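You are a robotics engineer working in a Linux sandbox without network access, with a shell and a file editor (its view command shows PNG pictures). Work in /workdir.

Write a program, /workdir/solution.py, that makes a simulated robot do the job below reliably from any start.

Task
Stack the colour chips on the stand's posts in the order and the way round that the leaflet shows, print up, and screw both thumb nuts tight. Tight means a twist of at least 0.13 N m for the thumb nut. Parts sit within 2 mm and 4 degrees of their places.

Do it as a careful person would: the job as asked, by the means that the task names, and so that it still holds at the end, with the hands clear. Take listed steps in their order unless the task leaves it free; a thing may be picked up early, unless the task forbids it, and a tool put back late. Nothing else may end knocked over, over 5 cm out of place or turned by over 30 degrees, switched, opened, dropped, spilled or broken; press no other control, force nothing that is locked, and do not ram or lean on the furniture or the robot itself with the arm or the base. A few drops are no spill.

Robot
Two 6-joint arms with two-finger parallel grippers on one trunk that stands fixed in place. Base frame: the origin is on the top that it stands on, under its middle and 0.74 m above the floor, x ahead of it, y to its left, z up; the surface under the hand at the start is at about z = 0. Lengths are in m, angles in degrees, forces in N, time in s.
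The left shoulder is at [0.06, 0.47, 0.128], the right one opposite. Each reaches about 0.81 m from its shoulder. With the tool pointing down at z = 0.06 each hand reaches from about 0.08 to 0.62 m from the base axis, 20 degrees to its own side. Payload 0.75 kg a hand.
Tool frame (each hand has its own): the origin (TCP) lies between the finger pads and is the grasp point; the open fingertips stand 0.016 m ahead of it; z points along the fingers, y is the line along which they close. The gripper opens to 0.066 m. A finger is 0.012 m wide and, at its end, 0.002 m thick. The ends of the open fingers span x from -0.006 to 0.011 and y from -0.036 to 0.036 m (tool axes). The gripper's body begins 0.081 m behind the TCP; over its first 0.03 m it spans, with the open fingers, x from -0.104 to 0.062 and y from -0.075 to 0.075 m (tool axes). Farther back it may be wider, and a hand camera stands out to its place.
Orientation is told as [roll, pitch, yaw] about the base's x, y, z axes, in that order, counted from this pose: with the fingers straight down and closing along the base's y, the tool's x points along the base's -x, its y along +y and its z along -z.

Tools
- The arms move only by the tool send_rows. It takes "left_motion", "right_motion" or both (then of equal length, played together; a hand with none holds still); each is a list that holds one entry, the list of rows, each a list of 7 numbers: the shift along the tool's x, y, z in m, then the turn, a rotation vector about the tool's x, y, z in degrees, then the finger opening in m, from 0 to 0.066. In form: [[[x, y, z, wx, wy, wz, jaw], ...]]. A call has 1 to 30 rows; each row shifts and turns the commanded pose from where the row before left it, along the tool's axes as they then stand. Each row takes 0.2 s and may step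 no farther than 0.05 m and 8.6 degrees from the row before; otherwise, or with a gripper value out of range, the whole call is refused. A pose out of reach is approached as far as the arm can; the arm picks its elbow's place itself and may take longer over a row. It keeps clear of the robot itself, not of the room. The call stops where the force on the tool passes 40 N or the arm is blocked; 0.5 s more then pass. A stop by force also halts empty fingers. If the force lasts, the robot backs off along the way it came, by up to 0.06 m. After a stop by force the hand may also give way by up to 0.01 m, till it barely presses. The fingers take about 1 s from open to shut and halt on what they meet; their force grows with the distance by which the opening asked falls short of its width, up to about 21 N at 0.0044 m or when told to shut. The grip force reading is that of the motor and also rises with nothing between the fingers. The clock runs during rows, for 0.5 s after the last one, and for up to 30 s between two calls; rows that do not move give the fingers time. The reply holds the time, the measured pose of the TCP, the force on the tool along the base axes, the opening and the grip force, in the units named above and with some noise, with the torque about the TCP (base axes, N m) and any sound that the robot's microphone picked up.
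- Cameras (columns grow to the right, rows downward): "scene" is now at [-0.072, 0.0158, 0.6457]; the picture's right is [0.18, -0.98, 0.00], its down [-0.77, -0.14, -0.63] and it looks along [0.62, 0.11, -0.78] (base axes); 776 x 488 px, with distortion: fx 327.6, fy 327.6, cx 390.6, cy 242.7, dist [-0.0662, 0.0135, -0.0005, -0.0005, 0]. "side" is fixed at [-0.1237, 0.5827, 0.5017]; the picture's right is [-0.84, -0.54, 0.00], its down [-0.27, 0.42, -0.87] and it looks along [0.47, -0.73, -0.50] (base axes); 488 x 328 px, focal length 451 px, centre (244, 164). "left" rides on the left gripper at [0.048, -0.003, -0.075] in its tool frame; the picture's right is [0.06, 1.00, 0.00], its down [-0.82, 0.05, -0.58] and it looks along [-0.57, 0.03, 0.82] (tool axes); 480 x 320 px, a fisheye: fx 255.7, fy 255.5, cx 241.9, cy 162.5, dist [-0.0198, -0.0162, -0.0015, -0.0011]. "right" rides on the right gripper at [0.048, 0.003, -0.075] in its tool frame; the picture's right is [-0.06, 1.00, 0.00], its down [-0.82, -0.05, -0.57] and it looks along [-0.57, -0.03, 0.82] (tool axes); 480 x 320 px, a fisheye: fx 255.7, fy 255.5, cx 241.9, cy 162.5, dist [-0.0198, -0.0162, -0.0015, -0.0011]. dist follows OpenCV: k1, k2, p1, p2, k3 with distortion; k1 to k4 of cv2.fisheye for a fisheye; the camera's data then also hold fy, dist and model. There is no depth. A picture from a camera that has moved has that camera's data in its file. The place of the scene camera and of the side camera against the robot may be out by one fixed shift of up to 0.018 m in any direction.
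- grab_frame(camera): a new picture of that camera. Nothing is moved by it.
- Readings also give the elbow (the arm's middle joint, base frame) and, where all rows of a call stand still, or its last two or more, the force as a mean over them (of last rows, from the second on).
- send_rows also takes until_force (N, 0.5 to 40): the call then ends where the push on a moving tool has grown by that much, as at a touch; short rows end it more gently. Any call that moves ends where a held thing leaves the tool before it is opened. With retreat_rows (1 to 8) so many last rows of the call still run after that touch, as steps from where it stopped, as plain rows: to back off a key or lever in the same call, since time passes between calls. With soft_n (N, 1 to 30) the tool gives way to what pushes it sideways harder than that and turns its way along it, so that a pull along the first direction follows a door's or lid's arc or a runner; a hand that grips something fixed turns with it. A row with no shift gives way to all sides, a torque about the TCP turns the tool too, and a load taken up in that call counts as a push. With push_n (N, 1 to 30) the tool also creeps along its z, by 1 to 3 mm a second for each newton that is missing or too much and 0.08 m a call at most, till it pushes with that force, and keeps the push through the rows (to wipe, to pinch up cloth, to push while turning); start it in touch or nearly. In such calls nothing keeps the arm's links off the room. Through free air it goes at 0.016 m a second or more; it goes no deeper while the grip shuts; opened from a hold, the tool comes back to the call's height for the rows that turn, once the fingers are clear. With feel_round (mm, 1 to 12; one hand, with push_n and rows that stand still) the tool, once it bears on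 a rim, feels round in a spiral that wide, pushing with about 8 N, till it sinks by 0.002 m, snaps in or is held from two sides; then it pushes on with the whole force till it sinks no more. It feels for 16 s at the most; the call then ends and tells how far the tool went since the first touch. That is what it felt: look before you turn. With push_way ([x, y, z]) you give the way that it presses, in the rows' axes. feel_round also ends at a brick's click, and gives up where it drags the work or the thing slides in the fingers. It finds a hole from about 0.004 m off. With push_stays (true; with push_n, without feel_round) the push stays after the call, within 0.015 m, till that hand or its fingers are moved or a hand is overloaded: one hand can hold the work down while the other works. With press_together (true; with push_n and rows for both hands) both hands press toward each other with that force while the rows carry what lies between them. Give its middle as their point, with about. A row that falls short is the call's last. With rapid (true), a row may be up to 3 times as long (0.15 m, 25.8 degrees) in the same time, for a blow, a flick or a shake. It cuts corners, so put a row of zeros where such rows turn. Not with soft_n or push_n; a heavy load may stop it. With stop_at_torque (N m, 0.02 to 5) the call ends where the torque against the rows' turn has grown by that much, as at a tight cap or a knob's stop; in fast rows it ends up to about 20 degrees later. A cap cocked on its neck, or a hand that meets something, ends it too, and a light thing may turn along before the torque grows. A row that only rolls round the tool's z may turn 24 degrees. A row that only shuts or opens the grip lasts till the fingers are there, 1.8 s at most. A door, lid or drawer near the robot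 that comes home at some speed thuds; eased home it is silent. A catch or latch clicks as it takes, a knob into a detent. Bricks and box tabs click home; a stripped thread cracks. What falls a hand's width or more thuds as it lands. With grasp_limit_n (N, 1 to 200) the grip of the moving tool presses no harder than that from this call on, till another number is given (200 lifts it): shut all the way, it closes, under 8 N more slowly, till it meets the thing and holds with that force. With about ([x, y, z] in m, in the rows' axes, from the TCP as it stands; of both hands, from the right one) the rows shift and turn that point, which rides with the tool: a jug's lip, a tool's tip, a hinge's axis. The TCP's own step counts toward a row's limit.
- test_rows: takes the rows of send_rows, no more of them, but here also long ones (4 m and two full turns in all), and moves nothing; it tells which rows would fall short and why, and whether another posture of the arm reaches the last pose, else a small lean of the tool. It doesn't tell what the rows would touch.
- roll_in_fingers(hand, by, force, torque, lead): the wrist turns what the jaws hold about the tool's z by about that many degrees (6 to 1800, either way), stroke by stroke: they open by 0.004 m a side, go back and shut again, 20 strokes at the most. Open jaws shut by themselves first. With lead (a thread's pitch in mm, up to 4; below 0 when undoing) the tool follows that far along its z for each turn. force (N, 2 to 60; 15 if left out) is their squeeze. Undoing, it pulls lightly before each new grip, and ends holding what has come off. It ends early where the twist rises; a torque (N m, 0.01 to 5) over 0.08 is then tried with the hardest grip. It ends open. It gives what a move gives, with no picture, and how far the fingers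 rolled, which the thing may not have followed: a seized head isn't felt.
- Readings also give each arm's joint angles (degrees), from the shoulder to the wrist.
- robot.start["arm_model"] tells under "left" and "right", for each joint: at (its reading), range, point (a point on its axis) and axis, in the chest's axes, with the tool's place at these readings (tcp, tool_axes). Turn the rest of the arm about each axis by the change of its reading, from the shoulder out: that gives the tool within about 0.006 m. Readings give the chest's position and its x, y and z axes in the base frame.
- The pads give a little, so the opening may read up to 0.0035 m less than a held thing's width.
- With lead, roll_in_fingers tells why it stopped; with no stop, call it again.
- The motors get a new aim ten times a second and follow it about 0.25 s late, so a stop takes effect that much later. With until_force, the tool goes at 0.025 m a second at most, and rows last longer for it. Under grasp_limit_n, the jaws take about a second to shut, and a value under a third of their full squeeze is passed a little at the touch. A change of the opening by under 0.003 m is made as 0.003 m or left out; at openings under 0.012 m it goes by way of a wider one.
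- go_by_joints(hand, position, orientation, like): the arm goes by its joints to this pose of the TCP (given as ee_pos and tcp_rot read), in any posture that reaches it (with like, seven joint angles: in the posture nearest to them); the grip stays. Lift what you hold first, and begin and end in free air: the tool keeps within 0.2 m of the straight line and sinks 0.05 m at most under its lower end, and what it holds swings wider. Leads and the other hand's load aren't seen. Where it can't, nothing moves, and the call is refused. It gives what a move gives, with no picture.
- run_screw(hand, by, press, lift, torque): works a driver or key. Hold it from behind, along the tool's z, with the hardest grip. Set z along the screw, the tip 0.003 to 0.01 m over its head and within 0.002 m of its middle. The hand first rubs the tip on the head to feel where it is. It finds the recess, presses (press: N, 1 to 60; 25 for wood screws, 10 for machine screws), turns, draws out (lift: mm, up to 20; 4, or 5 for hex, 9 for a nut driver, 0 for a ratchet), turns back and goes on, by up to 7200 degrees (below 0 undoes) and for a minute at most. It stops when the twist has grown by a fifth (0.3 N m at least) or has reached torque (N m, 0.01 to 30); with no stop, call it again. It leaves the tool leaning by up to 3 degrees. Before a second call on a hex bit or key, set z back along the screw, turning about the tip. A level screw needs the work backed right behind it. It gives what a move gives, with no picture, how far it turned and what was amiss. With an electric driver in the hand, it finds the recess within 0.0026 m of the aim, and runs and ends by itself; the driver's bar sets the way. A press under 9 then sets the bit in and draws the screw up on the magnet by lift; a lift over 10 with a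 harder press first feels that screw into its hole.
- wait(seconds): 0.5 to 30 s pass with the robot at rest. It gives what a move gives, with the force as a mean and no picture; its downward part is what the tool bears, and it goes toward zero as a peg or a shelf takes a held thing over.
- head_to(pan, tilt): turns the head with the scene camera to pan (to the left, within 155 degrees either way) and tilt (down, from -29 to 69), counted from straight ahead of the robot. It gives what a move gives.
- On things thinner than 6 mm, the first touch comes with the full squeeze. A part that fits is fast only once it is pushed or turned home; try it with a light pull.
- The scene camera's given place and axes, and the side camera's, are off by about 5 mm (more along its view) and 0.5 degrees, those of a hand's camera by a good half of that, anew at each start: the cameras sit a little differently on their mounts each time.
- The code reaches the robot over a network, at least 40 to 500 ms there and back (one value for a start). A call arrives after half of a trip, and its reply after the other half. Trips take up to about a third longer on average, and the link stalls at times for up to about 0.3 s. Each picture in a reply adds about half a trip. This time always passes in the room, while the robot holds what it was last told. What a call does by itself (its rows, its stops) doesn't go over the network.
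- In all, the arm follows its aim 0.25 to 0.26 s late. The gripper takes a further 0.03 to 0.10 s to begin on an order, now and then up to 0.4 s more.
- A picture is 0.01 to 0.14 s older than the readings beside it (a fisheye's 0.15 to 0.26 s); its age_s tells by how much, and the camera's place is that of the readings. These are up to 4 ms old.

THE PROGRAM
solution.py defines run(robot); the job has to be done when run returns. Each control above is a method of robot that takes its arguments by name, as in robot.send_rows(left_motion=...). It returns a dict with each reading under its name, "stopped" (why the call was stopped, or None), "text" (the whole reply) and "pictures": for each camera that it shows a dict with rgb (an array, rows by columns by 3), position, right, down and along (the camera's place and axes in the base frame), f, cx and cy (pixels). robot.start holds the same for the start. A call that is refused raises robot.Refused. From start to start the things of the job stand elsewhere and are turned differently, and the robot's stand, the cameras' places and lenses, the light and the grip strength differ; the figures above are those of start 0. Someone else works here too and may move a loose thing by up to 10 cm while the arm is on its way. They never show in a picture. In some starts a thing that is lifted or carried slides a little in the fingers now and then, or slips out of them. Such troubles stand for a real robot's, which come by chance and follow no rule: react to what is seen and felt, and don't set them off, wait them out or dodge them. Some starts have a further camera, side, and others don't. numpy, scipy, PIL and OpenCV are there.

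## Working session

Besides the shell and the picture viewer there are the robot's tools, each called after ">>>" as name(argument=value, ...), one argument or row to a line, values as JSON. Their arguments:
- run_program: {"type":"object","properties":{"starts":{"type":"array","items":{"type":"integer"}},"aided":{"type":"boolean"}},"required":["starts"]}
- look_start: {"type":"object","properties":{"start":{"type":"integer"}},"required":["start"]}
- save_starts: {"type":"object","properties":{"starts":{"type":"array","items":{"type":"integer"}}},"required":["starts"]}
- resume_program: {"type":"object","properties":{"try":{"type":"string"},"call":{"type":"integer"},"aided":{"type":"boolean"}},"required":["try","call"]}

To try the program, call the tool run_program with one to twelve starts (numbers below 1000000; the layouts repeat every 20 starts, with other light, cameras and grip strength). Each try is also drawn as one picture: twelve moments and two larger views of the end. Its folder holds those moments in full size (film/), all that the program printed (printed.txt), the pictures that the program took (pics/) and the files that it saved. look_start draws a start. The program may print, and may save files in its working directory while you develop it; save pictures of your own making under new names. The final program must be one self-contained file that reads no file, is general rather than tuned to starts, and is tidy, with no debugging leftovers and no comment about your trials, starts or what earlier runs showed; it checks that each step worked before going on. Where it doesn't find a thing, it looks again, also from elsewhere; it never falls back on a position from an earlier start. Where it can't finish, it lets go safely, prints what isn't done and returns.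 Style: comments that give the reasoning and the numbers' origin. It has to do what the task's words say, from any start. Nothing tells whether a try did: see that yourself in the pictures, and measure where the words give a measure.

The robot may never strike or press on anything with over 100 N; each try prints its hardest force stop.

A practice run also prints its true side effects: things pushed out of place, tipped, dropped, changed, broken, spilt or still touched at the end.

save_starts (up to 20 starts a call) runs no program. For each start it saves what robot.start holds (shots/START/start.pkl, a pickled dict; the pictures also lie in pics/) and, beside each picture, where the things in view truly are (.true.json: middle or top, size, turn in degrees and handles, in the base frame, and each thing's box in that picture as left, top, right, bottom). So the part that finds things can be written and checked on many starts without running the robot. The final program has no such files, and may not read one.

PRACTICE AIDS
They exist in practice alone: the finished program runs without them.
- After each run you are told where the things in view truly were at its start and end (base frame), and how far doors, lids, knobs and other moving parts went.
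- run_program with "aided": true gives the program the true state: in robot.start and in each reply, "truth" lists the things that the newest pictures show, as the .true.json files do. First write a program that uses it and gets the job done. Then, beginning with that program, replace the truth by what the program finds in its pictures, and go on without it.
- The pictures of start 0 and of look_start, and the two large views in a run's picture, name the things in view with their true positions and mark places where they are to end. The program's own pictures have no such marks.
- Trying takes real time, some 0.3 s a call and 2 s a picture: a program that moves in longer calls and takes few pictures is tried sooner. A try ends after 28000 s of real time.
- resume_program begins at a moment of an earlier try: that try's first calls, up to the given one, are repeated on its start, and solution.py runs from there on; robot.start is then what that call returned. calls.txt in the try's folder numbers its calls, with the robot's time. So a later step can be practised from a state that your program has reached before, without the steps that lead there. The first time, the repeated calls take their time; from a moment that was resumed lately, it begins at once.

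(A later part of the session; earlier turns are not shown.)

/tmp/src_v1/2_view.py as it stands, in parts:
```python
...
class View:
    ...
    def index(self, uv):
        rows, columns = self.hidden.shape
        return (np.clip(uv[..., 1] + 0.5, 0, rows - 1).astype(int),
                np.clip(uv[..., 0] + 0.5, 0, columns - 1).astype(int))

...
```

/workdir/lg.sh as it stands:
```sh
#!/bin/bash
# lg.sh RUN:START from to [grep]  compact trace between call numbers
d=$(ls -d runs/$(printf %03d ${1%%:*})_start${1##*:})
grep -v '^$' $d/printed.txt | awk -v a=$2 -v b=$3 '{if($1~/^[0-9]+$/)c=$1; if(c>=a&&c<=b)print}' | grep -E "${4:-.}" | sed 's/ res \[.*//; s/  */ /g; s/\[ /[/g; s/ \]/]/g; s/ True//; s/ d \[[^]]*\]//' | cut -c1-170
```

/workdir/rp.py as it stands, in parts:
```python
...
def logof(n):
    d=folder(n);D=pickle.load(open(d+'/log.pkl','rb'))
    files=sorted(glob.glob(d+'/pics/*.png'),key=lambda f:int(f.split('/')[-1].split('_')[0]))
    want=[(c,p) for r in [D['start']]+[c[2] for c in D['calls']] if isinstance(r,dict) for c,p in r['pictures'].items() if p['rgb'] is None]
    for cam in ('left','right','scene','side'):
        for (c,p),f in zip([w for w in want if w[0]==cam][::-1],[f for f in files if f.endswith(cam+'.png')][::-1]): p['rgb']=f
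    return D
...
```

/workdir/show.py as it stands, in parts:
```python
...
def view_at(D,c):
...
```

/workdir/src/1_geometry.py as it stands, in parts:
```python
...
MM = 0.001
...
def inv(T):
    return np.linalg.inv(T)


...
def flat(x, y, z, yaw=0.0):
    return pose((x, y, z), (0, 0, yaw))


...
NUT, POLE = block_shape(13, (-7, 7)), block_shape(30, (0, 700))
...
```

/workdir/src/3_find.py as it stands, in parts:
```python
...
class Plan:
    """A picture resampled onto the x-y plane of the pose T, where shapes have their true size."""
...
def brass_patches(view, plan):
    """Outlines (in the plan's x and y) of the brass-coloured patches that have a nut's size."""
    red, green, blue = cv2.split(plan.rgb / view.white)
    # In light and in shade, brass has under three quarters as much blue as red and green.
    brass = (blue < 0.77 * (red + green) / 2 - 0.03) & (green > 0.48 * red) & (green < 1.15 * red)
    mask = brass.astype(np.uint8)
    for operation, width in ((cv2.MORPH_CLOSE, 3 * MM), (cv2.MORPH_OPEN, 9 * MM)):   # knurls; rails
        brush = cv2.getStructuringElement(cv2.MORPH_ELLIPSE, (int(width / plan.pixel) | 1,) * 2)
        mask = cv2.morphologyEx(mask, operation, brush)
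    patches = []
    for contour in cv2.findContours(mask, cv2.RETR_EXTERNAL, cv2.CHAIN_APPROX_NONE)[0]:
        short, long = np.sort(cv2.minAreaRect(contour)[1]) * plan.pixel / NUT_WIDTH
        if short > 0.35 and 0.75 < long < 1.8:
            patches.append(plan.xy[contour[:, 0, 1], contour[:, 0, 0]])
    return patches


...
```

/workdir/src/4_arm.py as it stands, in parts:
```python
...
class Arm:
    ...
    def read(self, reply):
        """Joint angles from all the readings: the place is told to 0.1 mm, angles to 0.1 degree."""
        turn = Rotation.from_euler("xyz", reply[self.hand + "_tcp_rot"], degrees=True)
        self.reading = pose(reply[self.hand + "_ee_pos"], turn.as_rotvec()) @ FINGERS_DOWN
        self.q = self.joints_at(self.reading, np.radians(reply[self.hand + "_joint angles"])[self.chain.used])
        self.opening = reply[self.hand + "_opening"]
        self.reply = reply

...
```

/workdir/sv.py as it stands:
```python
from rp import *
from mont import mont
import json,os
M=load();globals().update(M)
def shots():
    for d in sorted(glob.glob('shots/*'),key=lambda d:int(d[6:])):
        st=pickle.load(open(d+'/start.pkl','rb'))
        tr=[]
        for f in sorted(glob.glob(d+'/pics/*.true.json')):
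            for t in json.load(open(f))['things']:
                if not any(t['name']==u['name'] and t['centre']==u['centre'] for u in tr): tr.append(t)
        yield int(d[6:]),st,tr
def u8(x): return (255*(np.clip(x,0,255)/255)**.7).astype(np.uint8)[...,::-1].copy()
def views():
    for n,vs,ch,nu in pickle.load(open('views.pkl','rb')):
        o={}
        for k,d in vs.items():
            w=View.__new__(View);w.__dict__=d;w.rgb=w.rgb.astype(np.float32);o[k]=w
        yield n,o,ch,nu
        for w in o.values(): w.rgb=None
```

>>> run_program(
  starts=[4,18,6,0],
)

```text
start 4: the program ran to its end; ended at 587 s after 259 calls; force stops 0; side effects: none; picture: runs/013_start4/film.png
truly, at the start (base frame, m): black chip middle [0.408, 0.131, 0.018], turned -90.0 degrees; brown chip middle [0.28, -0.167, 0.018], turned -90.0 degrees; red chip middle [0.408, -0.315, 0.018], turned -90.0 degrees; orange chip middle [0.28, 0.057, 0.018], turned -90.0 degrees; yellow chip middle [0.28, -0.315, 0.018], turned -90.0 degrees; green chip middle [0.408, 0.205, 0.018], turned -90.0 degrees; teal chip middle [0.28, 0.131, 0.018], turned -90.0 degrees; blue chip middle [0.408, -0.167, 0.018], turned -90.0 degrees; purple chip middle [0.28, -0.241, 0.018], turned -90.0 degrees; pink chip middle [0.28, 0.205, 0.018], turned -90.0 degrees; cover chip middle [0.408, 0.057, 0.018], turned -90.0 degrees; thumb nut middle [0.101, -0.1, 0.007], turned -142.0 degrees; thumb nut middle [0.195, -0.267, 0.01], turned -107.0 degrees; chip stand middle [0.332, -0.055, 0.041], turned -90.0 degrees; kit board middle [0.345, -0.055, 0.008], turned -90.0 degrees; colour chip leaflet middle [0.605, 0.007, 0.133], turned -88.0 degrees
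truly, at the end (base frame, m): black chip middle [0.408, 0.131, 0.018], turned -90.0 degrees; brown chip middle [0.28, -0.167, 0.018], turned -90.0 degrees; red chip middle [0.408, -0.315, 0.018], turned -90.0 degrees; orange chip middle [0.28, 0.057, 0.018], turned -90.0 degrees; yellow chip middle [0.28, -0.315, 0.018], turned -90.0 degrees; green chip middle [0.408, 0.205, 0.018], turned -90.0 degrees; teal chip middle [0.28, 0.131, 0.018], turned -90.0 degrees; blue chip middle [0.408, -0.167, 0.018], turned -90.0 degrees; purple chip middle [0.28, -0.241, 0.018], turned -90.0 degrees; pink chip middle [0.28, 0.205, 0.018], turned -90.0 degrees; cover chip middle [0.408, 0.057, 0.018], turned -90.0 degrees; thumb nut middle [0.372, -0.056, 0.072], turned -127.0 degrees; thumb nut middle [0.304, -0.054, 0.072], turned -95.0 degrees; teal t-shirt middle [0.447, 0.468, 0.044], its own corners (two of the hem, then the upper outer ends) [[0.353, 0.459, 0.004], [0.457, 0.487, 0.002], [0.366, 0.339, 0.012], [0.378, 0.527, 0.001]], the middle of its top edge [0.557, 0.435, 0.004], 12% lying open; chip stand middle [0.331, -0.055, 0.041], turned -91.0 degrees; kit board middle [0.345, -0.055, 0.008], turned -90.0 degrees

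start 18: the program ran to its end; ended at 431 s after 218 calls; force stops 0; side effects: none; picture: runs/013_start18/film.png
truly, at the start (base frame, m): black chip middle [0.408, 0.131, 0.018], turned -90.0 degrees; brown chip middle [0.28, -0.167, 0.018], turned -90.0 degrees; red chip middle [0.408, -0.315, 0.018], turned -90.0 degrees; orange chip middle [0.28, 0.057, 0.018], turned -90.0 degrees; yellow chip middle [0.28, -0.315, 0.018], turned -90.0 degrees; green chip middle [0.408, 0.205, 0.018], turned -90.0 degrees; teal chip middle [0.28, 0.131, 0.018], turned -90.0 degrees; blue chip middle [0.408, -0.167, 0.018], turned -90.0 degrees; purple chip middle [0.28, -0.241, 0.018], turned -90.0 degrees; pink chip middle [0.28, 0.205, 0.018], turned -90.0 degrees; cover chip middle [0.408, 0.057, 0.018], turned -90.0 degrees; thumb nut middle [0.195, 0.005, 0.01], turned 27.0 degrees; thumb nut middle [0.138, -0.199, 0.007], turned 43.0 degrees; chip stand middle [0.332, -0.055, 0.041], turned -90.0 degrees; kit board middle [0.345, -0.055, 0.008], turned -90.0 degrees; teal t-shirt middle [0.447, 0.468, 0.044], its own corners (two of the hem, then the upper outer ends) [[0.353, 0.46, 0.004], [0.457, 0.487, 0.002], [0.366, 0.339, 0.012], [0.378, 0.528, 0.001]], the middle of its top edge [0.557, 0.436, 0.004], 12% lying open
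truly, at the end (base frame, m): black chip middle [0.408, 0.131, 0.018], turned -90.0 degrees; brown chip middle [0.28, -0.167, 0.018], turned -90.0 degrees; red chip middle [0.408, -0.315, 0.018], turned -90.0 degrees; orange chip middle [0.28, 0.057, 0.018], turned -90.0 degrees; yellow chip middle [0.28, -0.315, 0.018], turned -90.0 degrees; green chip middle [0.408, 0.205, 0.018], turned -90.0 degrees; teal chip middle [0.28, 0.131, 0.018], turned -90.0 degrees; blue chip middle [0.408, -0.167, 0.018], turned -90.0 degrees; purple chip middle [0.28, -0.241, 0.018], turned -90.0 degrees; pink chip middle [0.28, 0.205, 0.018], turned -90.0 degrees; cover chip middle [0.408, 0.057, 0.018], turned -90.0 degrees; thumb nut middle [0.371, -0.055, 0.072], turned 22.0 degrees; thumb nut middle [0.303, -0.052, 0.072], turned 52.0 degrees; teal t-shirt middle [0.447, 0.468, 0.044], its own corners (two of the hem, then the upper outer ends) [[0.353, 0.46, 0.004], [0.457, 0.487, 0.002], [0.366, 0.339, 0.012], [0.378, 0.528, 0.001]], the middle of its top edge [0.557, 0.436, 0.004], 12% lying open; chip stand middle [0.33, -0.053, 0.041], turned -92.0 degrees; kit board middle [0.345, -0.055, 0.008], turned -90.0 degrees

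start 6: the program ran to its end; ended at 430 s after 207 calls; force stops 0; side effects: none; picture: runs/013_start6/film.png
truly, at the start (base frame, m): black chip middle [0.408, 0.031, 0.018], turned -90.0 degrees; brown chip middle [0.28, -0.267, 0.018], turned -90.0 degrees; red chip middle [0.408, -0.415, 0.018], turned -90.0 degrees; orange chip middle [0.28, -0.043, 0.018], turned -90.0 degrees; yellow chip middle [0.28, -0.415, 0.018], turned -90.0 degrees; green chip middle [0.408, 0.105, 0.018], turned -90.0 degrees; teal chip middle [0.28, 0.031, 0.018], turned -90.0 degrees; blue chip middle [0.408, -0.267, 0.018], turned -90.0 degrees; purple chip middle [0.28, -0.341, 0.018], turned -90.0 degrees; pink chip middle [0.28, 0.105, 0.018], turned -90.0 degrees; cover chip middle [0.408, -0.043, 0.018], turned -90.0 degrees; thumb nut middle [0.16, -0.249, 0.007], turned -60.0 degrees; thumb nut middle [0.213, -0.176, 0.015], turned 58.0 degrees; chip stand middle [0.332, -0.155, 0.041], turned -90.0 degrees; kit board middle [0.345, -0.155, 0.008], turned -90.0 degrees; colour chip leaflet middle [0.621, -0.146, 0.133], turned -90.0 degrees
truly, at the end (base frame, m): black chip middle [0.408, 0.031, 0.018], turned -90.0 degrees; brown chip middle [0.28, -0.266, 0.018], turned -90.0 degrees; red chip middle [0.408, -0.415, 0.018], turned -90.0 degrees; orange chip middle [0.28, -0.042, 0.018], turned -90.0 degrees; yellow chip middle [0.28, -0.414, 0.018], turned -90.0 degrees; green chip middle [0.408, 0.105, 0.018], turned -90.0 degrees; teal chip middle [0.28, 0.032, 0.018], turned -90.0 degrees; blue chip middle [0.408, -0.267, 0.018], turned -90.0 degrees; purple chip middle [0.28, -0.34, 0.018], turned -90.0 degrees; pink chip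 middle [0.28, 0.106, 0.018], turned -90.0 degrees; cover chip middle [0.408, -0.043, 0.018], turned -90.0 degrees; thumb nut middle [0.31, -0.163, 0.072], turned -63.0 degrees; thumb nut middle [0.376, -0.179, 0.072], turned 34.0 degrees; teal t-shirt middle [0.447, 0.368, 0.044], its own corners (two of the hem, then the upper outer ends) [[0.353, 0.359, 0.004], [0.457, 0.387, 0.002], [0.366, 0.239, 0.012], [0.378, 0.427, 0.001]], the middle of its top edge [0.557, 0.335, 0.004], 12% lying open; chip stand middle [0.336, -0.169, 0.041], turned -104.0 degrees; kit board middle [0.345, -0.155, 0.008], turned -90.0 degrees

start 0: the program ran to its end; ended at 422 s after 194 calls; force stops 0; side effects: none; picture: runs/013_start0/film.png
truly, at the start (base frame, m): black chip middle [0.408, 0.131, 0.018], turned -90.0 degrees; brown chip middle [0.28, -0.167, 0.018], turned -90.0 degrees; red chip middle [0.408, -0.315, 0.018], turned -90.0 degrees; orange chip middle [0.28, 0.057, 0.018], turned -90.0 degrees; yellow chip middle [0.28, -0.315, 0.018], turned -90.0 degrees; green chip middle [0.408, 0.205, 0.018], turned -90.0 degrees; teal chip middle [0.28, 0.131, 0.018], turned -90.0 degrees; blue chip middle [0.408, -0.167, 0.018], turned -90.0 degrees; purple chip middle [0.28, -0.241, 0.018], turned -90.0 degrees; pink chip middle [0.28, 0.205, 0.018], turned -90.0 degrees; cover chip middle [0.408, 0.057, 0.018], turned -90.0 degrees; thumb nut middle [0.156, -0.011, 0.007], turned -42.0 degrees; thumb nut middle [0.133, -0.103, 0.007], turned -28.0 degrees; chip stand middle [0.332, -0.055, 0.041], turned -90.0 degrees; kit board middle [0.345, -0.055, 0.008], turned -90.0 degrees; teal t-shirt middle [0.447, 0.468, 0.044], its own corners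 (two of the hem, then the upper outer ends) [[0.353, 0.46, 0.004], [0.457, 0.487, 0.002], [0.366, 0.339, 0.012], [0.378, 0.528, 0.001]], the middle of its top edge [0.557, 0.436, 0.004], 12% lying open
truly, at the end (base frame, m): black chip middle [0.408, 0.131, 0.018], turned -90.0 degrees; brown chip middle [0.28, -0.167, 0.018], turned -90.0 degrees; red chip middle [0.408, -0.315, 0.018], turned -90.0 degrees; orange chip middle [0.28, 0.057, 0.018], turned -90.0 degrees; yellow chip middle [0.28, -0.315, 0.018], turned -90.0 degrees; green chip middle [0.408, 0.205, 0.018], turned -90.0 degrees; teal chip middle [0.28, 0.131, 0.018], turned -90.0 degrees; blue chip middle [0.408, -0.167, 0.018], turned -90.0 degrees; purple chip middle [0.28, -0.241, 0.018], turned -90.0 degrees; pink chip middle [0.28, 0.205, 0.018], turned -90.0 degrees; cover chip middle [0.408, 0.057, 0.018], turned -90.0 degrees; thumb nut middle [0.373, -0.055, 0.072], turned -40.0 degrees; thumb nut middle [0.305, -0.055, 0.072], turned -21.0 degrees; teal t-shirt middle [0.447, 0.468, 0.044], its own corners (two of the hem, then the upper outer ends) [[0.353, 0.46, 0.004], [0.457, 0.487, 0.002], [0.366, 0.339, 0.012], [0.378, 0.528, 0.001]], the middle of its top edge [0.557, 0.436, 0.004], 12% lying open; chip stand middle [0.332, -0.055, 0.041], turned -90.0 degrees
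```

```bash
cd /workdir && for s in 4 18 6 0; do echo == $s; ./lg.sh 13:$s 0 999 'Trying|Giving|Not done|While|STAND_UP|  nut| nut \[|SEAT|END|Error|SOUND' | sed 's/np.float64//g' | cut -c1-150; done; ./lg.sh 13:6 0 999 | sed -n '/SEAT_NUT/,$p' | grep -v FIND | cut -c1-140 | head -130
```

```text
== 4
 28 59 nut [-149.2 -212.1 9.7 1.3 -35. 4.1] [(0.9, 9.7, 35), (3.5, 7.0, 0), (3.5, 9.7, 35), (4.0, 9.7, 35)]
 28 59 STAND_UP right nut
 28 59 TAKE right nut [4. 0. 10.7 -0. -162.5 -0.]
Trying again: the nut is no longer where it was
 44 94 nut [-149.2 -212.1 9.7 1.3 -35. 4.2] [(0.9, 9.7, 35), (0.9, 9.7, 35), (3.3, 7.0, 0), (3.4, 9.7, 35)]
 44 94 STAND_UP right nut
 44 94 TAKE right nut [4. 0. 10.7 -0. -162.5 -0.]
Trying again: the nut is no longer where it was
 60 129 nut [-149.2 -212.1 9.7 1.1 -35. 3.6] [(1.0, 9.7, 35), (3.3, 7.0, 0), (3.5, 9.7, 35), (4.0, 9.7, 35)]
 60 129 STAND_UP right nut
 60 129 TAKE right nut [4. 0. 10.7 -0. -162.5 -0.]
Trying again: the nut is no longer where it was
 76 164 nut [-149.3 -212.1 9.7 1.3 -35. 4.1] [(1.0, 9.7, 35), (1.0, 9.7, 35), (3.4, 7.0, 0), (3.6, 9.7, 35)]
 76 164 STAND_UP right nut
 76 164 TAKE right nut [4. 0. 10.7 -0. -162.5 -0.]
 99 216 nut [-114.7 0.3 15. 0. 0. 0.] [(1.0, 15.0, 0), (3.6, 17.7, 35), (3.8, 17.7, 35), (3.9, 17.7, 35)]
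 99 216 TAKE right nut [1.2 0. 11.5 0. 180. 0.]
 107 233 SEAT_NUT right 0
 174 385 nut [-244.3 -45.4 7. 0. 0. 0.] [(0.5, 7.0, 0), (3.0, 9.7, 35), (3.3, 9.7, 35), (3.4, 9.7, 35)]
 174 385 TAKE right nut [1.2 0. 11.5 0. 180. 0.]
 188 419 SEAT_NUT right 1
Not done: the black chip is not stacked; the blue chip is not stacked; the brown chip is not stacked; the green chip is not stacked; the orange chip i
 259 587 END cpu 20
== 18
 28 49 nut [-207.1 -144.9 7. 0. 0. 0.] [(0.4, 7.0, 0), (2.7, 9.7, 35), (2.9, 9.7, 35), (3.0, 9.7, 35)]
 28 49 TAKE right nut [1.2 0. 11.5 0. 180. 0.]
 36 64 SEAT_NUT right 0
 102 196 nut [-150. 60.7 9.7 0.8 -35. 2.5] [(0.6, 9.7, 35), (0.6, 9.7, 35), (3.4, 9.7, 35), (3.7, 9.7, 35)]
 102 196 STAND_UP right nut
 102 196 TAKE right nut [4. 0. 10.7 -0. -162.5 -0.]
 130 251 nut [-112.6 -0.4 15. 0. 0. 0.] [(1.0, 15.0, 0), (2.7, 17.7, 35), (3.0, 17.7, 35), (3.0, 17.7, 35)]
 130 251 TAKE right nut [1.2 0. 11.5 0. 180. 0.]
 140 270 SEAT_NUT right 1
Not done: the black chip is not stacked; the blue chip is not stacked; the brown chip is not stacked; the green chip is not stacked; the orange chip i
 218 431 END cpu 17
== 6
 28 50 nut [-185.3 -94.8 7. 0. 0. 0.] [(0.4, 7.0, 0), (2.8, 9.7, 35), (2.9, 9.7, 35), (3.0, 9.7, 35)]
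 28 50 TAKE right nut [1.2 0. 11.5 0. 180. 0.]
 36 66 SEAT_NUT right 0
 103 202 nut [-132.1 -20.2 15. 0. 0. 0.] [(1.2, 15.0, 0), (3.1, 17.7, 35), (3.1, 17.7, 35), (3.1, 17.7, 35)]
 103 202 TAKE right nut [1.2 0. 11.5 0. 180. 0.]
 115 227 SEAT_NUT right 1
Not done: the black chip is not stacked; the blue chip is not stacked; the brown chip is not stacked; the green chip is not stacked; the orange chip i
 207 430 END cpu 16
== 0
 28 53 nut [-212.1 -48.4 7. 0. 0. 0.] [(0.3, 7.0, 0), (3.2, 9.7, 35), (3.6, 9.7, 35), (3.6, 9.7, 35)]
 28 53 TAKE right nut [1.2 0. 11.5 0. 180. 0.]
 38 74 SEAT_NUT right 0
 105 215 nut [-189.4 44.5 7. 0. 0. 0.] [(0.6, 7.0, 0), (2.1, 9.7, 35), (2.2, 9.7, 35), (2.5, 9.7, 35)]
 105 215 TAKE right nut [1.2 0. 11.5 0. 180. 0.]
 119 250 SEAT_NUT right 1
Not done: the black chip is not stacked; the blue chip is not stacked; the brown chip is not stacked; the green chip is not stacked; the orange chip i
 194 422 END cpu 16
 36 66 SEAT_NUT right 0
 38 68 look r 0.92 tool [-36.9 2.8 114.6 -0.1 -0.1 -0.3] stand [-12.9 0.5 0.1] 0.91 held [-2.2 -0.3 -11. 0. 0.5 0.] 0.00
 40 73 look r 0.93 tool [-36.9 1.9 102.6 1.3 -1.6 -0.2] stand [-12.9 0.4 0.] 0.92 held [-2.2 -0.3 -11. 0. 0.5 0.] 0.00
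 40 73 miss 0.7
 42 76 lower False 2.2 F [-4.9, -6.4, 8.6]
 43 76 look r 0.93 tool [-37.6 0.7 89. -0.4 -0.4 -0.] stand [-13.1 0.3 0.1] 0.95 held [-2.1 -0.5 -11. 0. 0.5 0.] 0.00
 43 76 SCREW right 0
 44 78 roll 111 0 0.0249 lead 0.37 Mz 0.01 tool [-40.8 -1.1 88.2]
 45 80 grip 0.04 0.0399 tool [-40.8 -1.1 88.1 -1.5 -1.3 -110.8]
 46 83 roll -270 0.04 0.0399 lead -0.55 Mz -0.04 tool [-40.5 -1.8 88.4]
 47 83 look r 0.82 tool [-40.7 -2.5 88.4 -0.3 3. 159.] stand [-13.5 0.6 -0.2] 0.73
 49 88 look r 0.81 tool [-41.4 1.7 98.2 -1.2 -1.6 159.2] stand [-13.6 0.6 -0.2] 0.63
 49 88 miss 1.4
 51 93 look r 0.82 tool [-40.3 2.1 98.9 -1.3 -1.8 159.1] stand [-13.6 0.6 -0.1] 0.70
 51 93 miss 0.6
 52 95 lower -0.5 F [0.3, -0.9, 3.0]
 53 100 roll 271 0 0.0248 lead 0.29 Mz 0.06 tool [-39.6 -0.2 83.8]
 54 101 grip 0.04 0.0398 tool [-39.6 -0.2 83.9 -0.3 -0.2 -111.5]
 55 104 roll -270 0.04 0.0398 lead -0.23 Mz 0.01 tool [-39.3 -0.6 84.2]
 56 104 look r 0.82 tool [-39.7 -0.8 84. 0.1 1.1 158.3] stand [-13.5 0.8 -0.3] 0.76
 56 104 lower -2.5 F [-0.8, -2.3, -2.1]
 57 108 roll 270 0 0.0248 lead 0.21 Mz 0.02 tool [-39.7 0.3 83.7]
 58 110 grip 0.04 0.0398 tool [-39.7 0.2 83.8 -0.3 -0.3 -111.4]
 59 113 roll -270 0.04 0.0398 lead -0.19 Mz -0.04 tool [-39.4 -0.3 83.9]
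 60 113 look r 0.81 tool [-39.6 -0.5 83.8 -0.1 1.1 158.5] stand [-14. 0. 0.4] 0.71
 60 113 lower -2.7 F [-1.3, -0.7, -0.4]
 61 117 roll 270 0 0.0248 lead 0.26 Mz 0.04 tool [-39.8 0.6 83.8]
 62 118 grip 0.04 0.0398 tool [-39.8 0.6 83.9 -0.2 -0.5 -111.2]
 63 121 roll -270 0.04 0.0398 lead -0.04 Mz 0.0 tool [-39.5 0. 84.1]
 64 121 look r 0.82 tool [-39.9 -0.1 83.9 -0.3 1.2 159.] stand [-13.9 0.2 0.2] 0.76
 64 121 lower -2.6 F [-0.5, 0.7, -1.3]
 65 125 roll 270 0 0.0248 lead 0.33 Mz 0.09 tool [-39.9 0.1 83.8]
 66 127 grip 0.04 0.0398 tool [-39.9 0.1 83.9 -0.3 -0.7 -110.8]
 67 130 roll -270 0.04 0.0398 lead -0.50 Mz -0.06 tool [-39.5 -0.3 84.3]
 68 130 look r 0.80 tool [-39.9 -0.4 84.2 -0.3 1.5 158.8] stand [-14.2 0.1 0.4] 0.72
 68 130 lower -2.3 F [0.3, 0.3, -0.3]
 69 134 roll 270 0 0.0243 lead 0.18 Mz -0.01 tool [-39.7 0.6 83.9]
 70 136 grip 0.04 0.0404 tool [-39.7 0.6 84. -0.2 -0.6 -110.8]
 71 139 roll -270 0.04 0.0404 lead -0.36 Mz -0.02 tool [-39.1 -0.1 84.3]
 72 139 look r 0.81 tool [-39.5 -0.2 84.2 -0.5 1.4 159.] stand [-14.1 0.1 0.4] 0.70
 72 139 lower -2.3 F [0.4, -0.9, -0.8]
 73 144 roll 270 0 0.0241 lead 0.17 Mz -0.04 tool [-39.9 0.7 83.7]
 74 145 grip 0.04 0.0402 tool [-39.9 0.7 83.8 -0.3 -0.7 -110.7]
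 75 148 roll -270 0.04 0.0402 lead -0.20 Mz -0.03 tool [-39.3 0.1 84.]
 76 148 look r 0.80 tool [-39.7 -0.1 84. -0.5 1.4 159.1] stand [-14.3 -0. 0.5] 0.67
 76 148 lower -2.5 F [-0.3, -0.3, -0.9]
 77 152 roll 270 0 0.0241 lead 0.44 Mz 0.05 tool [-40. 0.4 83.2]
 78 154 grip 0.04 0.0402 tool [-40. 0.4 83.3 -0.4 -0.5 -110.7]
 79 157 roll -270 0.04 0.0402 lead -0.25 Mz 0.0 tool [-39.4 0.1 84.4]
 80 157 look r 0.81 tool [-39.7 -0.2 84.3 -0.2 1.4 159.2] stand [-14.4 -0. 0.6] 0.67
 80 157 lower -2.2 F [0.7, -0.4, 0.2]
 81 159 roll 17 0 0.0241 lead 0.28 Mz 0.03 tool [-39.7 -1.5 84.3]
 82 166 roll 254 ('stopped in row 26 (right hand): the torque grew by the amount asked; the commanded pose is now the measured one', 52) 0 0
 82 166 TIGHTEN right 0
 83 167 grip 0.04 0.0402 tool [-41.3 -0.3 84. -0.5 0.4 -2.9]
 84 169 roll -90 0.04 0.0402 lead 1.02 Mz -0.04 tool [-41.3 -0.4 84.1]
 85 169 look r 0.93 tool [-42. 0.4 83.4 -0.2 1.1 87.2] stand [-14. 0.4 1.] 0.97
 87 174 look r 0.93 tool [-41.5 4. 99.3 0.6 -1.9 88.6] stand [-14. 0.4 1.] 0.98
 87 174 miss 1.6
 89 178 look r 0.93 tool [-40.6 3.8 99.8 0.5 -2. 88.2] stand [-13.9 0.4 1.] 0.98
 89 178 miss 0.8
 90 181 lower -1.2 F [-2.7, -2.1, 1.9]
 91 183 grip 0 0.0244 tool [-40.7 2.7 84.5 0.1 0.1 88.5]
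 92 184 roll 3 0 0.0243 lead 2.66 Mz 0.19 tool [-40.6 2.7 84.3]
 93 185 grip 0.04 0.0404 tool [-40.7 2.5 84.4 0.1 0.1 87.5]
 94 186 FASTEN 1
 94 186 PUT_AWAY right
 94 186 SCENE_VIEWS
 99 195 look r 0.83 tool [-46.3 -97.5 115.7 0.3 -0. 50.8] stand [-14. 0.3 0.9] 0.75
 101 199 look r 0.86 tool [-49.4 54.8 113.1 -0.1 -0.2 -49.6] stand [-14. 0.1 0.9] 0.73
 103 202 look r 0.86 tool [-134.7 -24.9 114.9 0.5 -0.1 0.6] stand [-14. -0.1 0.9] 0.76
 103 202 nut [-132.1 -20.2 15. 0. 0. 0.] [(1.2, 15.0, 0), (3.1, 17.7, 35), (3.1, 17.7, 35), (3.1, 17.7, 35)]
 103 202 TAKE right nut [1.2 0. 11.5 0. 180. 0.]
 105 204 look r 0.89 tool [-129.8 -23.2 114.5 -0.2 -0.1 0.3] stand [-14. -0.3 0.9] 0.79
 107 209 look r 0.83 tool [-127.2 -16.1 50.6 3.6 -2.1 0.5] stand [-13.9 -0.3 0.8] 0.78
 107 209 miss 1.5
 109 214 look r 0.83 tool [-127.7 -16.9 49.2 3.4 -1.8 0.5] stand [-13.9 -0.4 0.8] 0.76
 109 214 miss 2.0
 111 219 look r 0.82 tool [-127.4 -16.2 49. 3.4 -2. 0.2] stand [-13.9 -0.4 0.8] 0.74
 111 219 miss 1.4
 112 223 lower 0.2 F [-1.8, -2.2, 1.7]
 113 224 grip 0 0.0249 tool [-130. -21.3 26.7 0. -0.2 0.1]
 114 224 look r 0.87 tool [-130.3 -21.3 26.9 0. -0.2 0.1] stand [-13.8 -0.4 0.8] 0.83 held [-1.6 -0.5 -11.7 0. 0.2 0.] 0.00
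 115 227 SEAT_NUT right 1
 117 229 look r 0.88 tool [29.3 1.5 111.8 -0.3 -0. 1.1] stand [-13.9 -0.3 0.8] 0.95 held [-1.7 -0.3 -11.7 0. 0.2 0.] 0.00
 119 234 look r 0.90 tool [27.4 3.6 102.5 0.8 -0.8 1.] stand [-13.9 -0.3 0.8] 0.98 held [-1.7 -0.3 -11.7 0. 0.2 0.] 0.00
 119 234 miss 3.2
 121 239 look r 0.90 tool [28.7 3.5 103.8 1.2 -1.1 0.9] stand [-13.9 -0.3 0.8] 0.95 held [-1.7 -0.4 -11.7 0. 0.2 0.] 0.00
 121 239 miss 2.5
 123 244 look r 0.92 tool [29.3 2. 104.1 0.9 -1.2 0.9] stand [-14. -0.3 0.8] 0.96 held [-1.7 -0.3 -11.7 0. 0.2 0.] 0.00
 123 244 miss 0.9
 126 248 lower False 2.0 F [-4.7, -5.7, 12.3]
 127 248 look r 0.91 tool [30. 0. 89.3 -0.5 0.1 0.6] stand [-13.6 -0.2 -0.5] 0.94 held [-1.5 -0.3 -11.7 0. 0.2 0.] 0.00
 127 248 SCREW right 1
 128 251 roll 119 0 0.0243 lead 1.59 Mz 0.03 tool [28.3 -0.9 87.7]
 129 253 grip 0.04 0.0404 tool [28.2 -0.7 88.1 -1.3 -1. -118.1]
 130 256 roll -270 0.04 0.0404 lead 1.15 Mz 0.04 tool [28.6 -0.6 87.8]
 131 256 look r 0.86 tool [28.2 -0.6 88.1 0.1 2.3 152.] stand [-16.2 0.6 0.6] 0.72
 133 261 look r 0.83 tool [25.7 3.3 98.6 -1.4 -1.8 152.1] stand [-16.2 0.6 0.6] 0.53
 133 261 miss 1.7
 135 266 look r 0.85 tool [25.4 2.3 98.1 -1.3 -1.6 151.7] stand [-16. 0.5 0.6] 0.61
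 135 266 miss 0.7
 136 268 lower 0.4 F [0.6, 0.7, 3.6]
 137 273 roll 270 0 0.0243 lead 1.60 Mz 0.05 tool [28.3 -7.9 84.2]
 138 274 grip 0.04 0.0404 tool [28. -7.6 84.9 -1.2 -0.5 -118.5]
 139 278 roll -270 0.04 0.0404 lead 0.71 Mz -0.08 tool [28.1 -8.2 85.1]
 140 278 look r 0.84 tool [27.8 -8.2 84.9 0.6 2.1 151.] stand [-16. 0.5 0.6] 0.53
 142 282 look r 0.88 tool [25.3 1.5 98.5 -1.3 -1.5 150.9] stand [-14.3 -2.8 -3.] 0.75
 142 282 miss 6.1
 144 287 look r 0.87 tool [27. -4.3 98.4 -1. -1.6 147.7] stand [-14.3 -2.8 -3.] 0.65
 144 287 miss 0.3
 145 290 lower 0.1 F [-0.6, -1.0, 3.0]
 146 294 roll 267 0 0.0243 lead 1.24 Mz -0.03 tool [29. -10.4 84.4]
 147 296 grip 0.04 0.0404 tool [29.1 -10.2 84.4 -0.8 -0.4 -119.8]
 148 299 roll -270 0.04 0.0404 lead 0.96 Mz -0.06 tool [29.2 -11.1 85.7]
 149 299 look r 0.89 tool [29. -11.6 85.3 0.5 1.9 149.9] stand [-12.4 -5.1 -5.3] 0.81
 151 304 look r 0.89 tool [28.3 -8.6 97.5 -0.8 -1.4 149.9] stand [-12.3 -5.1 -5.3] 0.81
 151 304 miss 1.0
 152 306 lower 0.9 F [0.9, 0.9, 3.8]
 153 310 roll 270 0 0.0243 lead 1.65 Mz 0.08 tool [29.1 -10.8 85.]
 154 312 grip 0.04 0.0404 tool [28.9 -11. 85. -0.2 -0.2 -119.6]
 155 315 roll -270 0.04 0.0404 lead 1.12 Mz -0.03 tool [28.8 -11.6 85.4]
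 156 315 look r 0.82 tool [28.8 -11.5 85.2 0.2 0.9 150.4] stand [-12.3 -5.1 -5.3] 0.51
 158 320 look r 0.85 tool [29.1 -8.6 98.9 -1.2 -1.6 150.2] stand [-14.1 -4.7 -5.] 0.66
 158 320 miss 2.0
 160 324 look r 0.85 tool [27.5 -7.2 97.1 -1.1 -1.9 150.8] stand [-14.1 -4.7 -5.] 0.62
 160 324 miss 0.6
 161 327 lower 0.4 F [-0.1, -2.5, 1.1]
 162 331 roll 270 0 0.0243 lead 1.42 Mz 0.01 tool [29. -14.4 85.1]
 163 332 grip 0.04 0.0404 tool [29.2 -14.4 85.1 -0.8 -0.5 -120.2]
```

```bash
cd /workdir && ./lg.sh 13:4 28 36 | cut -c1-130; ./lg.sh 13:4 76 95 | cut -c1-150;  for s in 4 18 0; do ./lg.sh 13:$s 0 999 'stopped|roll 3 |TIGHT' | cut -c1-60; done; python3 show.py 13:4 1.3 r30 r32 r48 r78 r80 r84
```

```text
 28 59 look r 0.91 tool [-157.7 -212.5 117.3 0.5 -0.3 0.1]
 28 59 nut [-149.2 -212.1 9.7 1.3 -35. 4.1] [(0.9, 9.7, 35), (3.5, 7.0, 0), (3.5, 9.7, 35), (4.0, 9.7, 35)]
 28 59 STAND_UP right nut
 28 59 TAKE right nut [4. 0. 10.7 -0. -162.5 -0.]
 30 62 look r 0.83 tool [-153.1 -211.7 118.1 1.8 -18.1 4.2] stand [-12.7 0.5 0.1] 0.77
 32 68 look r 0.78 tool [-149.9 -202.3 45.6 6.4 -19.9 3.1] stand [-12.7 0.5 0.1] 0.88
 32 68 miss 2.2
 34 73 look r 0.77 tool [-147.7 -202.3 44.5 5.8 -19.6 3.3] stand [-12.7 0.5 0.1] 1.00
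Trying again: the nut is no longer where it was
 35 76 FASTEN 0
 35 76 PUT_AWAY right
 35 76 FIND_NUT right
 35 76 SCENE_VIEWS
 76 164 look r 0.91 tool [-156.8 -212.5 115.6 0.1 0. 0.2]
 76 164 nut [-149.3 -212.1 9.7 1.3 -35. 4.1] [(1.0, 9.7, 35), (1.0, 9.7, 35), (3.4, 7.0, 0), (3.6, 9.7, 35)]
 76 164 STAND_UP right nut
 76 164 TAKE right nut [4. 0. 10.7 -0. -162.5 -0.]
 78 167 look r 0.80 tool [-151.3 -212.2 116.5 1.4 -17.7 4.4] stand [-12.7 0.4 -0.] 0.48
 80 173 look r 0.76 tool [-149.6 -204.7 43. 5.5 -19.6 3.2]
 80 173 miss 2.4
 82 178 look r 0.79 tool [-147.8 -203.5 43. 5.6 -19.6 3.4]
 82 178 miss 0.7
 83 183 lower -1.2 F [-1.2, -3.2, 0.8]
 84 185 grip 0 0.0248 tool [-151. -210.4 19.6 0.8 -17.3 4.4]
 85 185 look r 0.74 tool [-150.9 -210.8 19.7 0.8 -17.4 4.4] held [-1.4 -0.4 -10.2 0. -17.7 0.] 0.00
 86 188 SET_DOWN right [-112. 0. 16. 0. 0. 0.]
 88 191 look r 0.86 tool [-108.7 0.7 112.8 -0.2 18.8 0.5] stand [-12.6 0.3 -0.1] 0.82 held [-1.5 0.1 -10.2 0. -17.7 0.] 0.00
 90 197 look r 0.78 tool [-106.8 2.3 37.4 1.6 17. 0.3] stand [-12.6 0.3 -0.1] 0.69 held [-1.5 0.1 -10.2 0. -17.7 0.] 0.00
 90 197 miss 0.6
 91 200 lower 1.4 F [-3.6, -7.5, 7.4]
 91 200 LET_GO right
 92 202 grip 0.04 0.04 tool [-108.8 -0.8 26.9 0.1 17.9 0.5]
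 95 207 look r 0.79 tool [-30. -75.3 111.6 0.1 0.3 50.7] stand [-12.8 0.3 -0.2] 0.77
 155 347 roll 240 ('stopped in row 23 (right hand): the torq
 155 347 TIGHTEN right 0
 163 363 roll 3 0 0.0245 lead 2.92 Mz 0.21 tool [-42.5 5.1 8
 246 559 roll 245 ('stopped in row 23 (right hand): the torq
 246 559 TIGHTEN right 1
 256 579 roll 3 0 0.0245 lead 2.12 Mz 0.19 tool [26.6 1.5 87
 83 164 roll 247 ('stopped in row 24 (right hand): the torqu
 83 164 TIGHTEN right 0
 91 177 roll 3 0 0.0245 lead 2.33 Mz 0.17 tool [-43.9 5.9 87
 201 397 roll 250 ('stopped in row 23 (right hand): the torq
 201 397 TIGHTEN right 1
 215 424 roll 3 0 0.0245 lead 2.76 Mz 0.21 tool [25.2 4.2 86
 86 181 roll 241 ('stopped in row 26 (right hand): the torqu
 86 181 TIGHTEN right 0
 94 195 roll 3 0 0.0247 lead 2.33 Mz 0.14 tool [-41.9 1.8 85
 181 396 roll 247 ('stopped in row 24 (right hand): the torq
 181 396 TIGHTEN right 1
 191 415 roll 3 0 0.0247 lead 2.75 Mz 0.23 tool [27.3 2.6 87Traceback (most recent call last):
  File "/workdir/show.py", line 17, in <module>
    raw=c[0]=='r';v,th,held=view_at(D,int(c.lstrip('r')))
                            ~~~~~~~^^^^^^^^^^^^^^^^^^^^^^
  File "/workdir/show.py", line 5, in view_at
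    n,k,r=D['calls'][c-1];v=View(fat(r)['pictures'][k['camera']]);L=D['extra'].get(c);th=[];held=None
                                                    ~^^^^^^^^^^
KeyError: 'camera'
```

View /workdir/v/s.png

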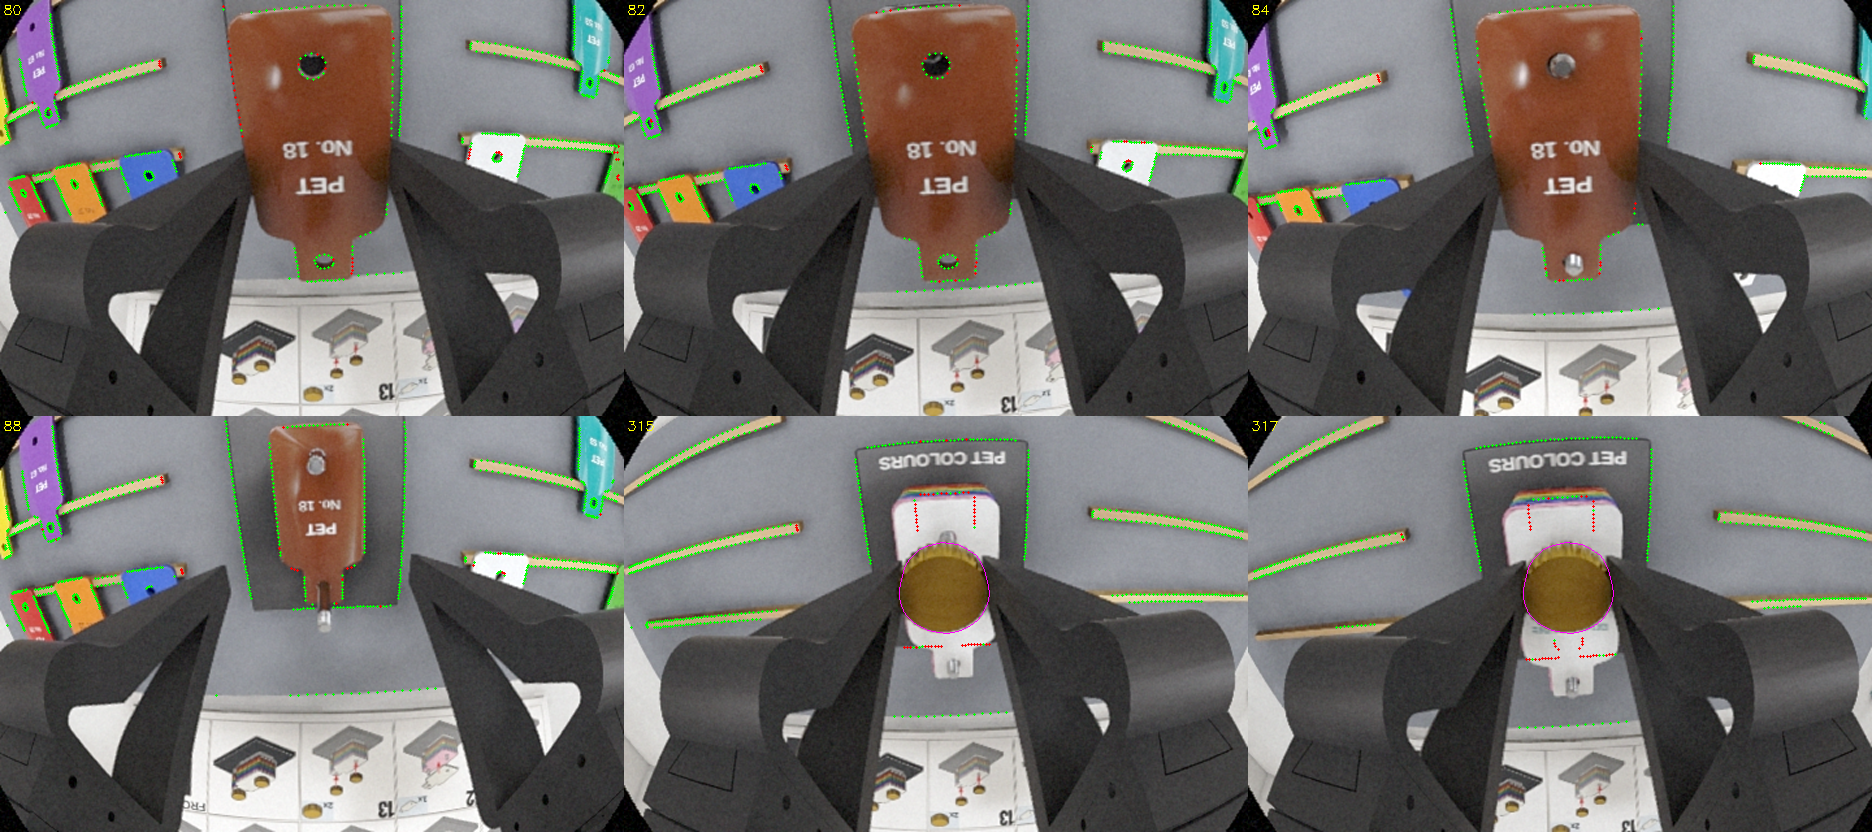

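```bash
cd /workdir && cat > t20.py <<'E'
from show import *
D=logof(sys.argv[1]);ims=[]
for c in sys.argv[2:]:
    if ':' in c: D=logof(c);continue
    v,th,held=view_at(D,int(c))
    tool=v.T@inv(v.mount)
    n=held or min([t for t in th if t.shape is NUT],key=lambda t:np.linalg.norm((t.T-tool)[:2,3]))
    plan=Plan(v,flat(*n.T[:3,3]),(.04,.04),.3*MM);im=u8(plan.rgb)
    red,green,blue=cv2.split(plan.rgb/v.white)
    brass=(blue<0.77*(red+green)/2-0.03)&(green>0.48*red)&(green<1.15*red)
    im2=im.copy();im2[brass]=(255,0,255)
    for p in brass_patches(v,plan): cv2.polylines(im,[((p+.04)/.3/MM).astype(np.int32)],True,(255,0,0),1)
    ims.append(np.vstack([im,im2]))
cv2.imwrite('v/s.png',np.hstack(ims))
E
python3 t20.py 13:4 30 32 34 80 82 85
```

```text
(no output)
```

View /workdir/v/s.png

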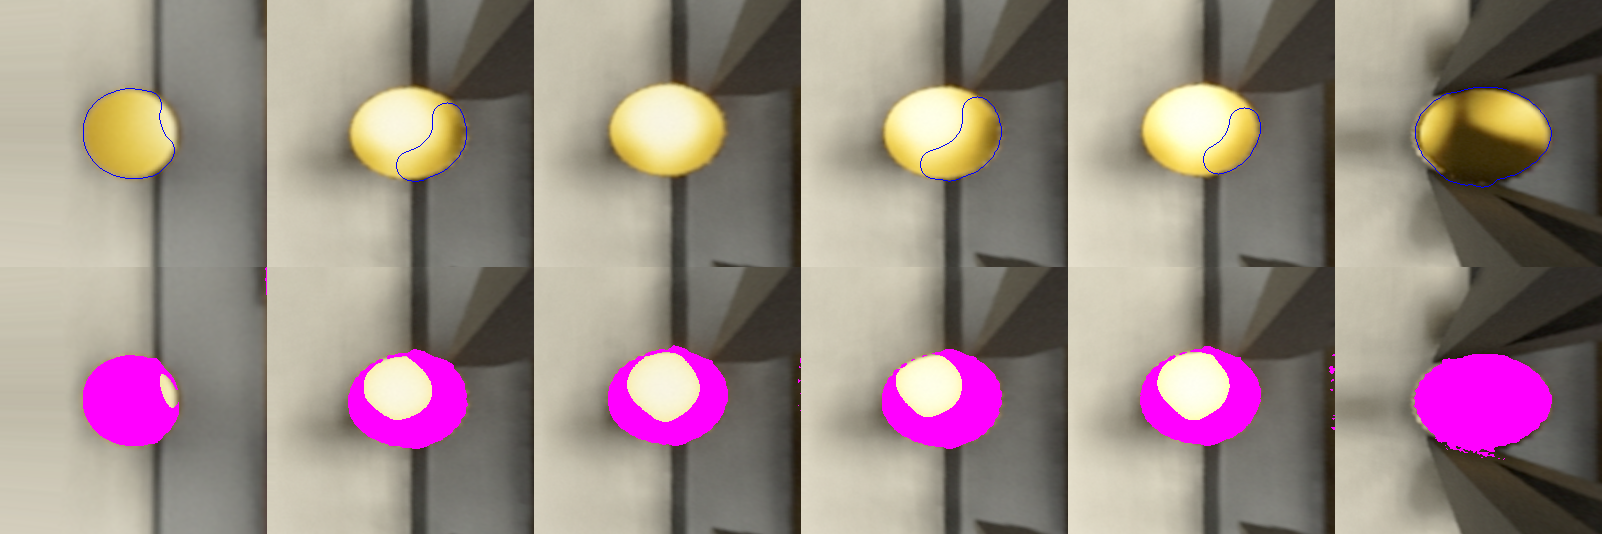

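```bash
cd /workdir && cat > ed.py <<'E'
class Src:
    def __init__(s,p): s.p='/workdir/'+p;s.t=open(s.p).read()
    def sub(s,a,b,new):
        assert s.t.count(a)==1,(s.t.count(a),a)
        i=s.t.index(a);j=s.t.index(b,i) if b else len(s.t)
        s.t=s.t[:i]+new+s.t[j:];s.save()
    def rep(s,a,new):
        assert s.t.count(a)==1,(s.t.count(a),a)
        s.t=s.t.replace(a,new);s.save()
    def save(s): open(s.p,'w').write(s.t)
G,V,F,A,J,L=[Src(p) for p in 'src/1_geometry.py src/2_view.py src/3_find.py src/4_arm.py src/5_job.py dev/log.py'.split()]
E
python3 - <<'E'
from ed import *
F.sub("    red, green, blue = cv2.split","    patches = []",'''    def morphed(mask, operation, width):
        brush = cv2.getStructuringElement(cv2.MORPH_ELLIPSE, (int(width * MM / plan.pixel) | 1,) * 2)
        return cv2.morphologyEx(mask.astype(np.uint8), operation, brush)

    red, green, blue = cv2.split(plan.rgb / view.white)
    # In light and in shade, brass has under three quarters as much blue as red and green.
    brass = (blue < 0.77 * (red + green) / 2 - 0.03) & (green > 0.48 * red) & (green < 1.15 * red)
    glare = morphed(brass, cv2.MORPH_CLOSE, 24) & (plan.rgb.max(axis=2) > 235)
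    # Close the gaps between the knurls, and drop the rails, whose wood is yellowish too.
    mask = morphed(morphed(brass | glare, cv2.MORPH_CLOSE, 3), cv2.MORPH_OPEN, 9)
''')
E
python3 t20.py 13:4 30 32 34 80 82 85; python3 - <<'E'
from sv import *
D=logof('13:6')
print(D['calls'][81][2]['text'])
E
```

```text
time_s: 165.7
left_ee_pos: [0.2466, 0.3838, 0.2539]
left_tcp_rot: [-1.7, 0.7, -0.9]
left_ft_force: [-0.7, -0.3, 0.2]
left_moment: [-0.01, 0.0, -0.03]
left_opening: 0.066
left_finger_force: 0.0
left_joint angles: [23.0, -28.8, 0.0, 112.3, 1.9, 96.5, 22.2]
left_elbow: [-0.025, 0.5061, 0.4201]
right_ee_pos: [0.3055, -0.158, 0.0823]
right_tcp_rot: [-2.1, 0.2, 0.4]
right_ft_force: [0.2, 0.4, 1.8]
right_moment: [-0.08, 0.08, -0.17]
right_opening: 0.0241
right_finger_force: 30.9
right_joint angles: [52.3, 13.8, 0.0, 100.4, -1.1, 67.6, 52.3]
right_elbow: [0.1391, -0.3669, 0.4051]
right joints allow a turn about the tool's z of: [120.0, -220.0]
chest position: [-0.0001, 0.0001, 0.1282]
chest axes: [[1.0, 0.0, 0.0], [0.0, 1.0, 0.0], [0.0, 0.0, 1.0]]
head pan, tilt: [-10.0, 54.0]
stopped in row 26 (right hand): the torque grew by the amount asked; the commanded pose is now the measured one
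```

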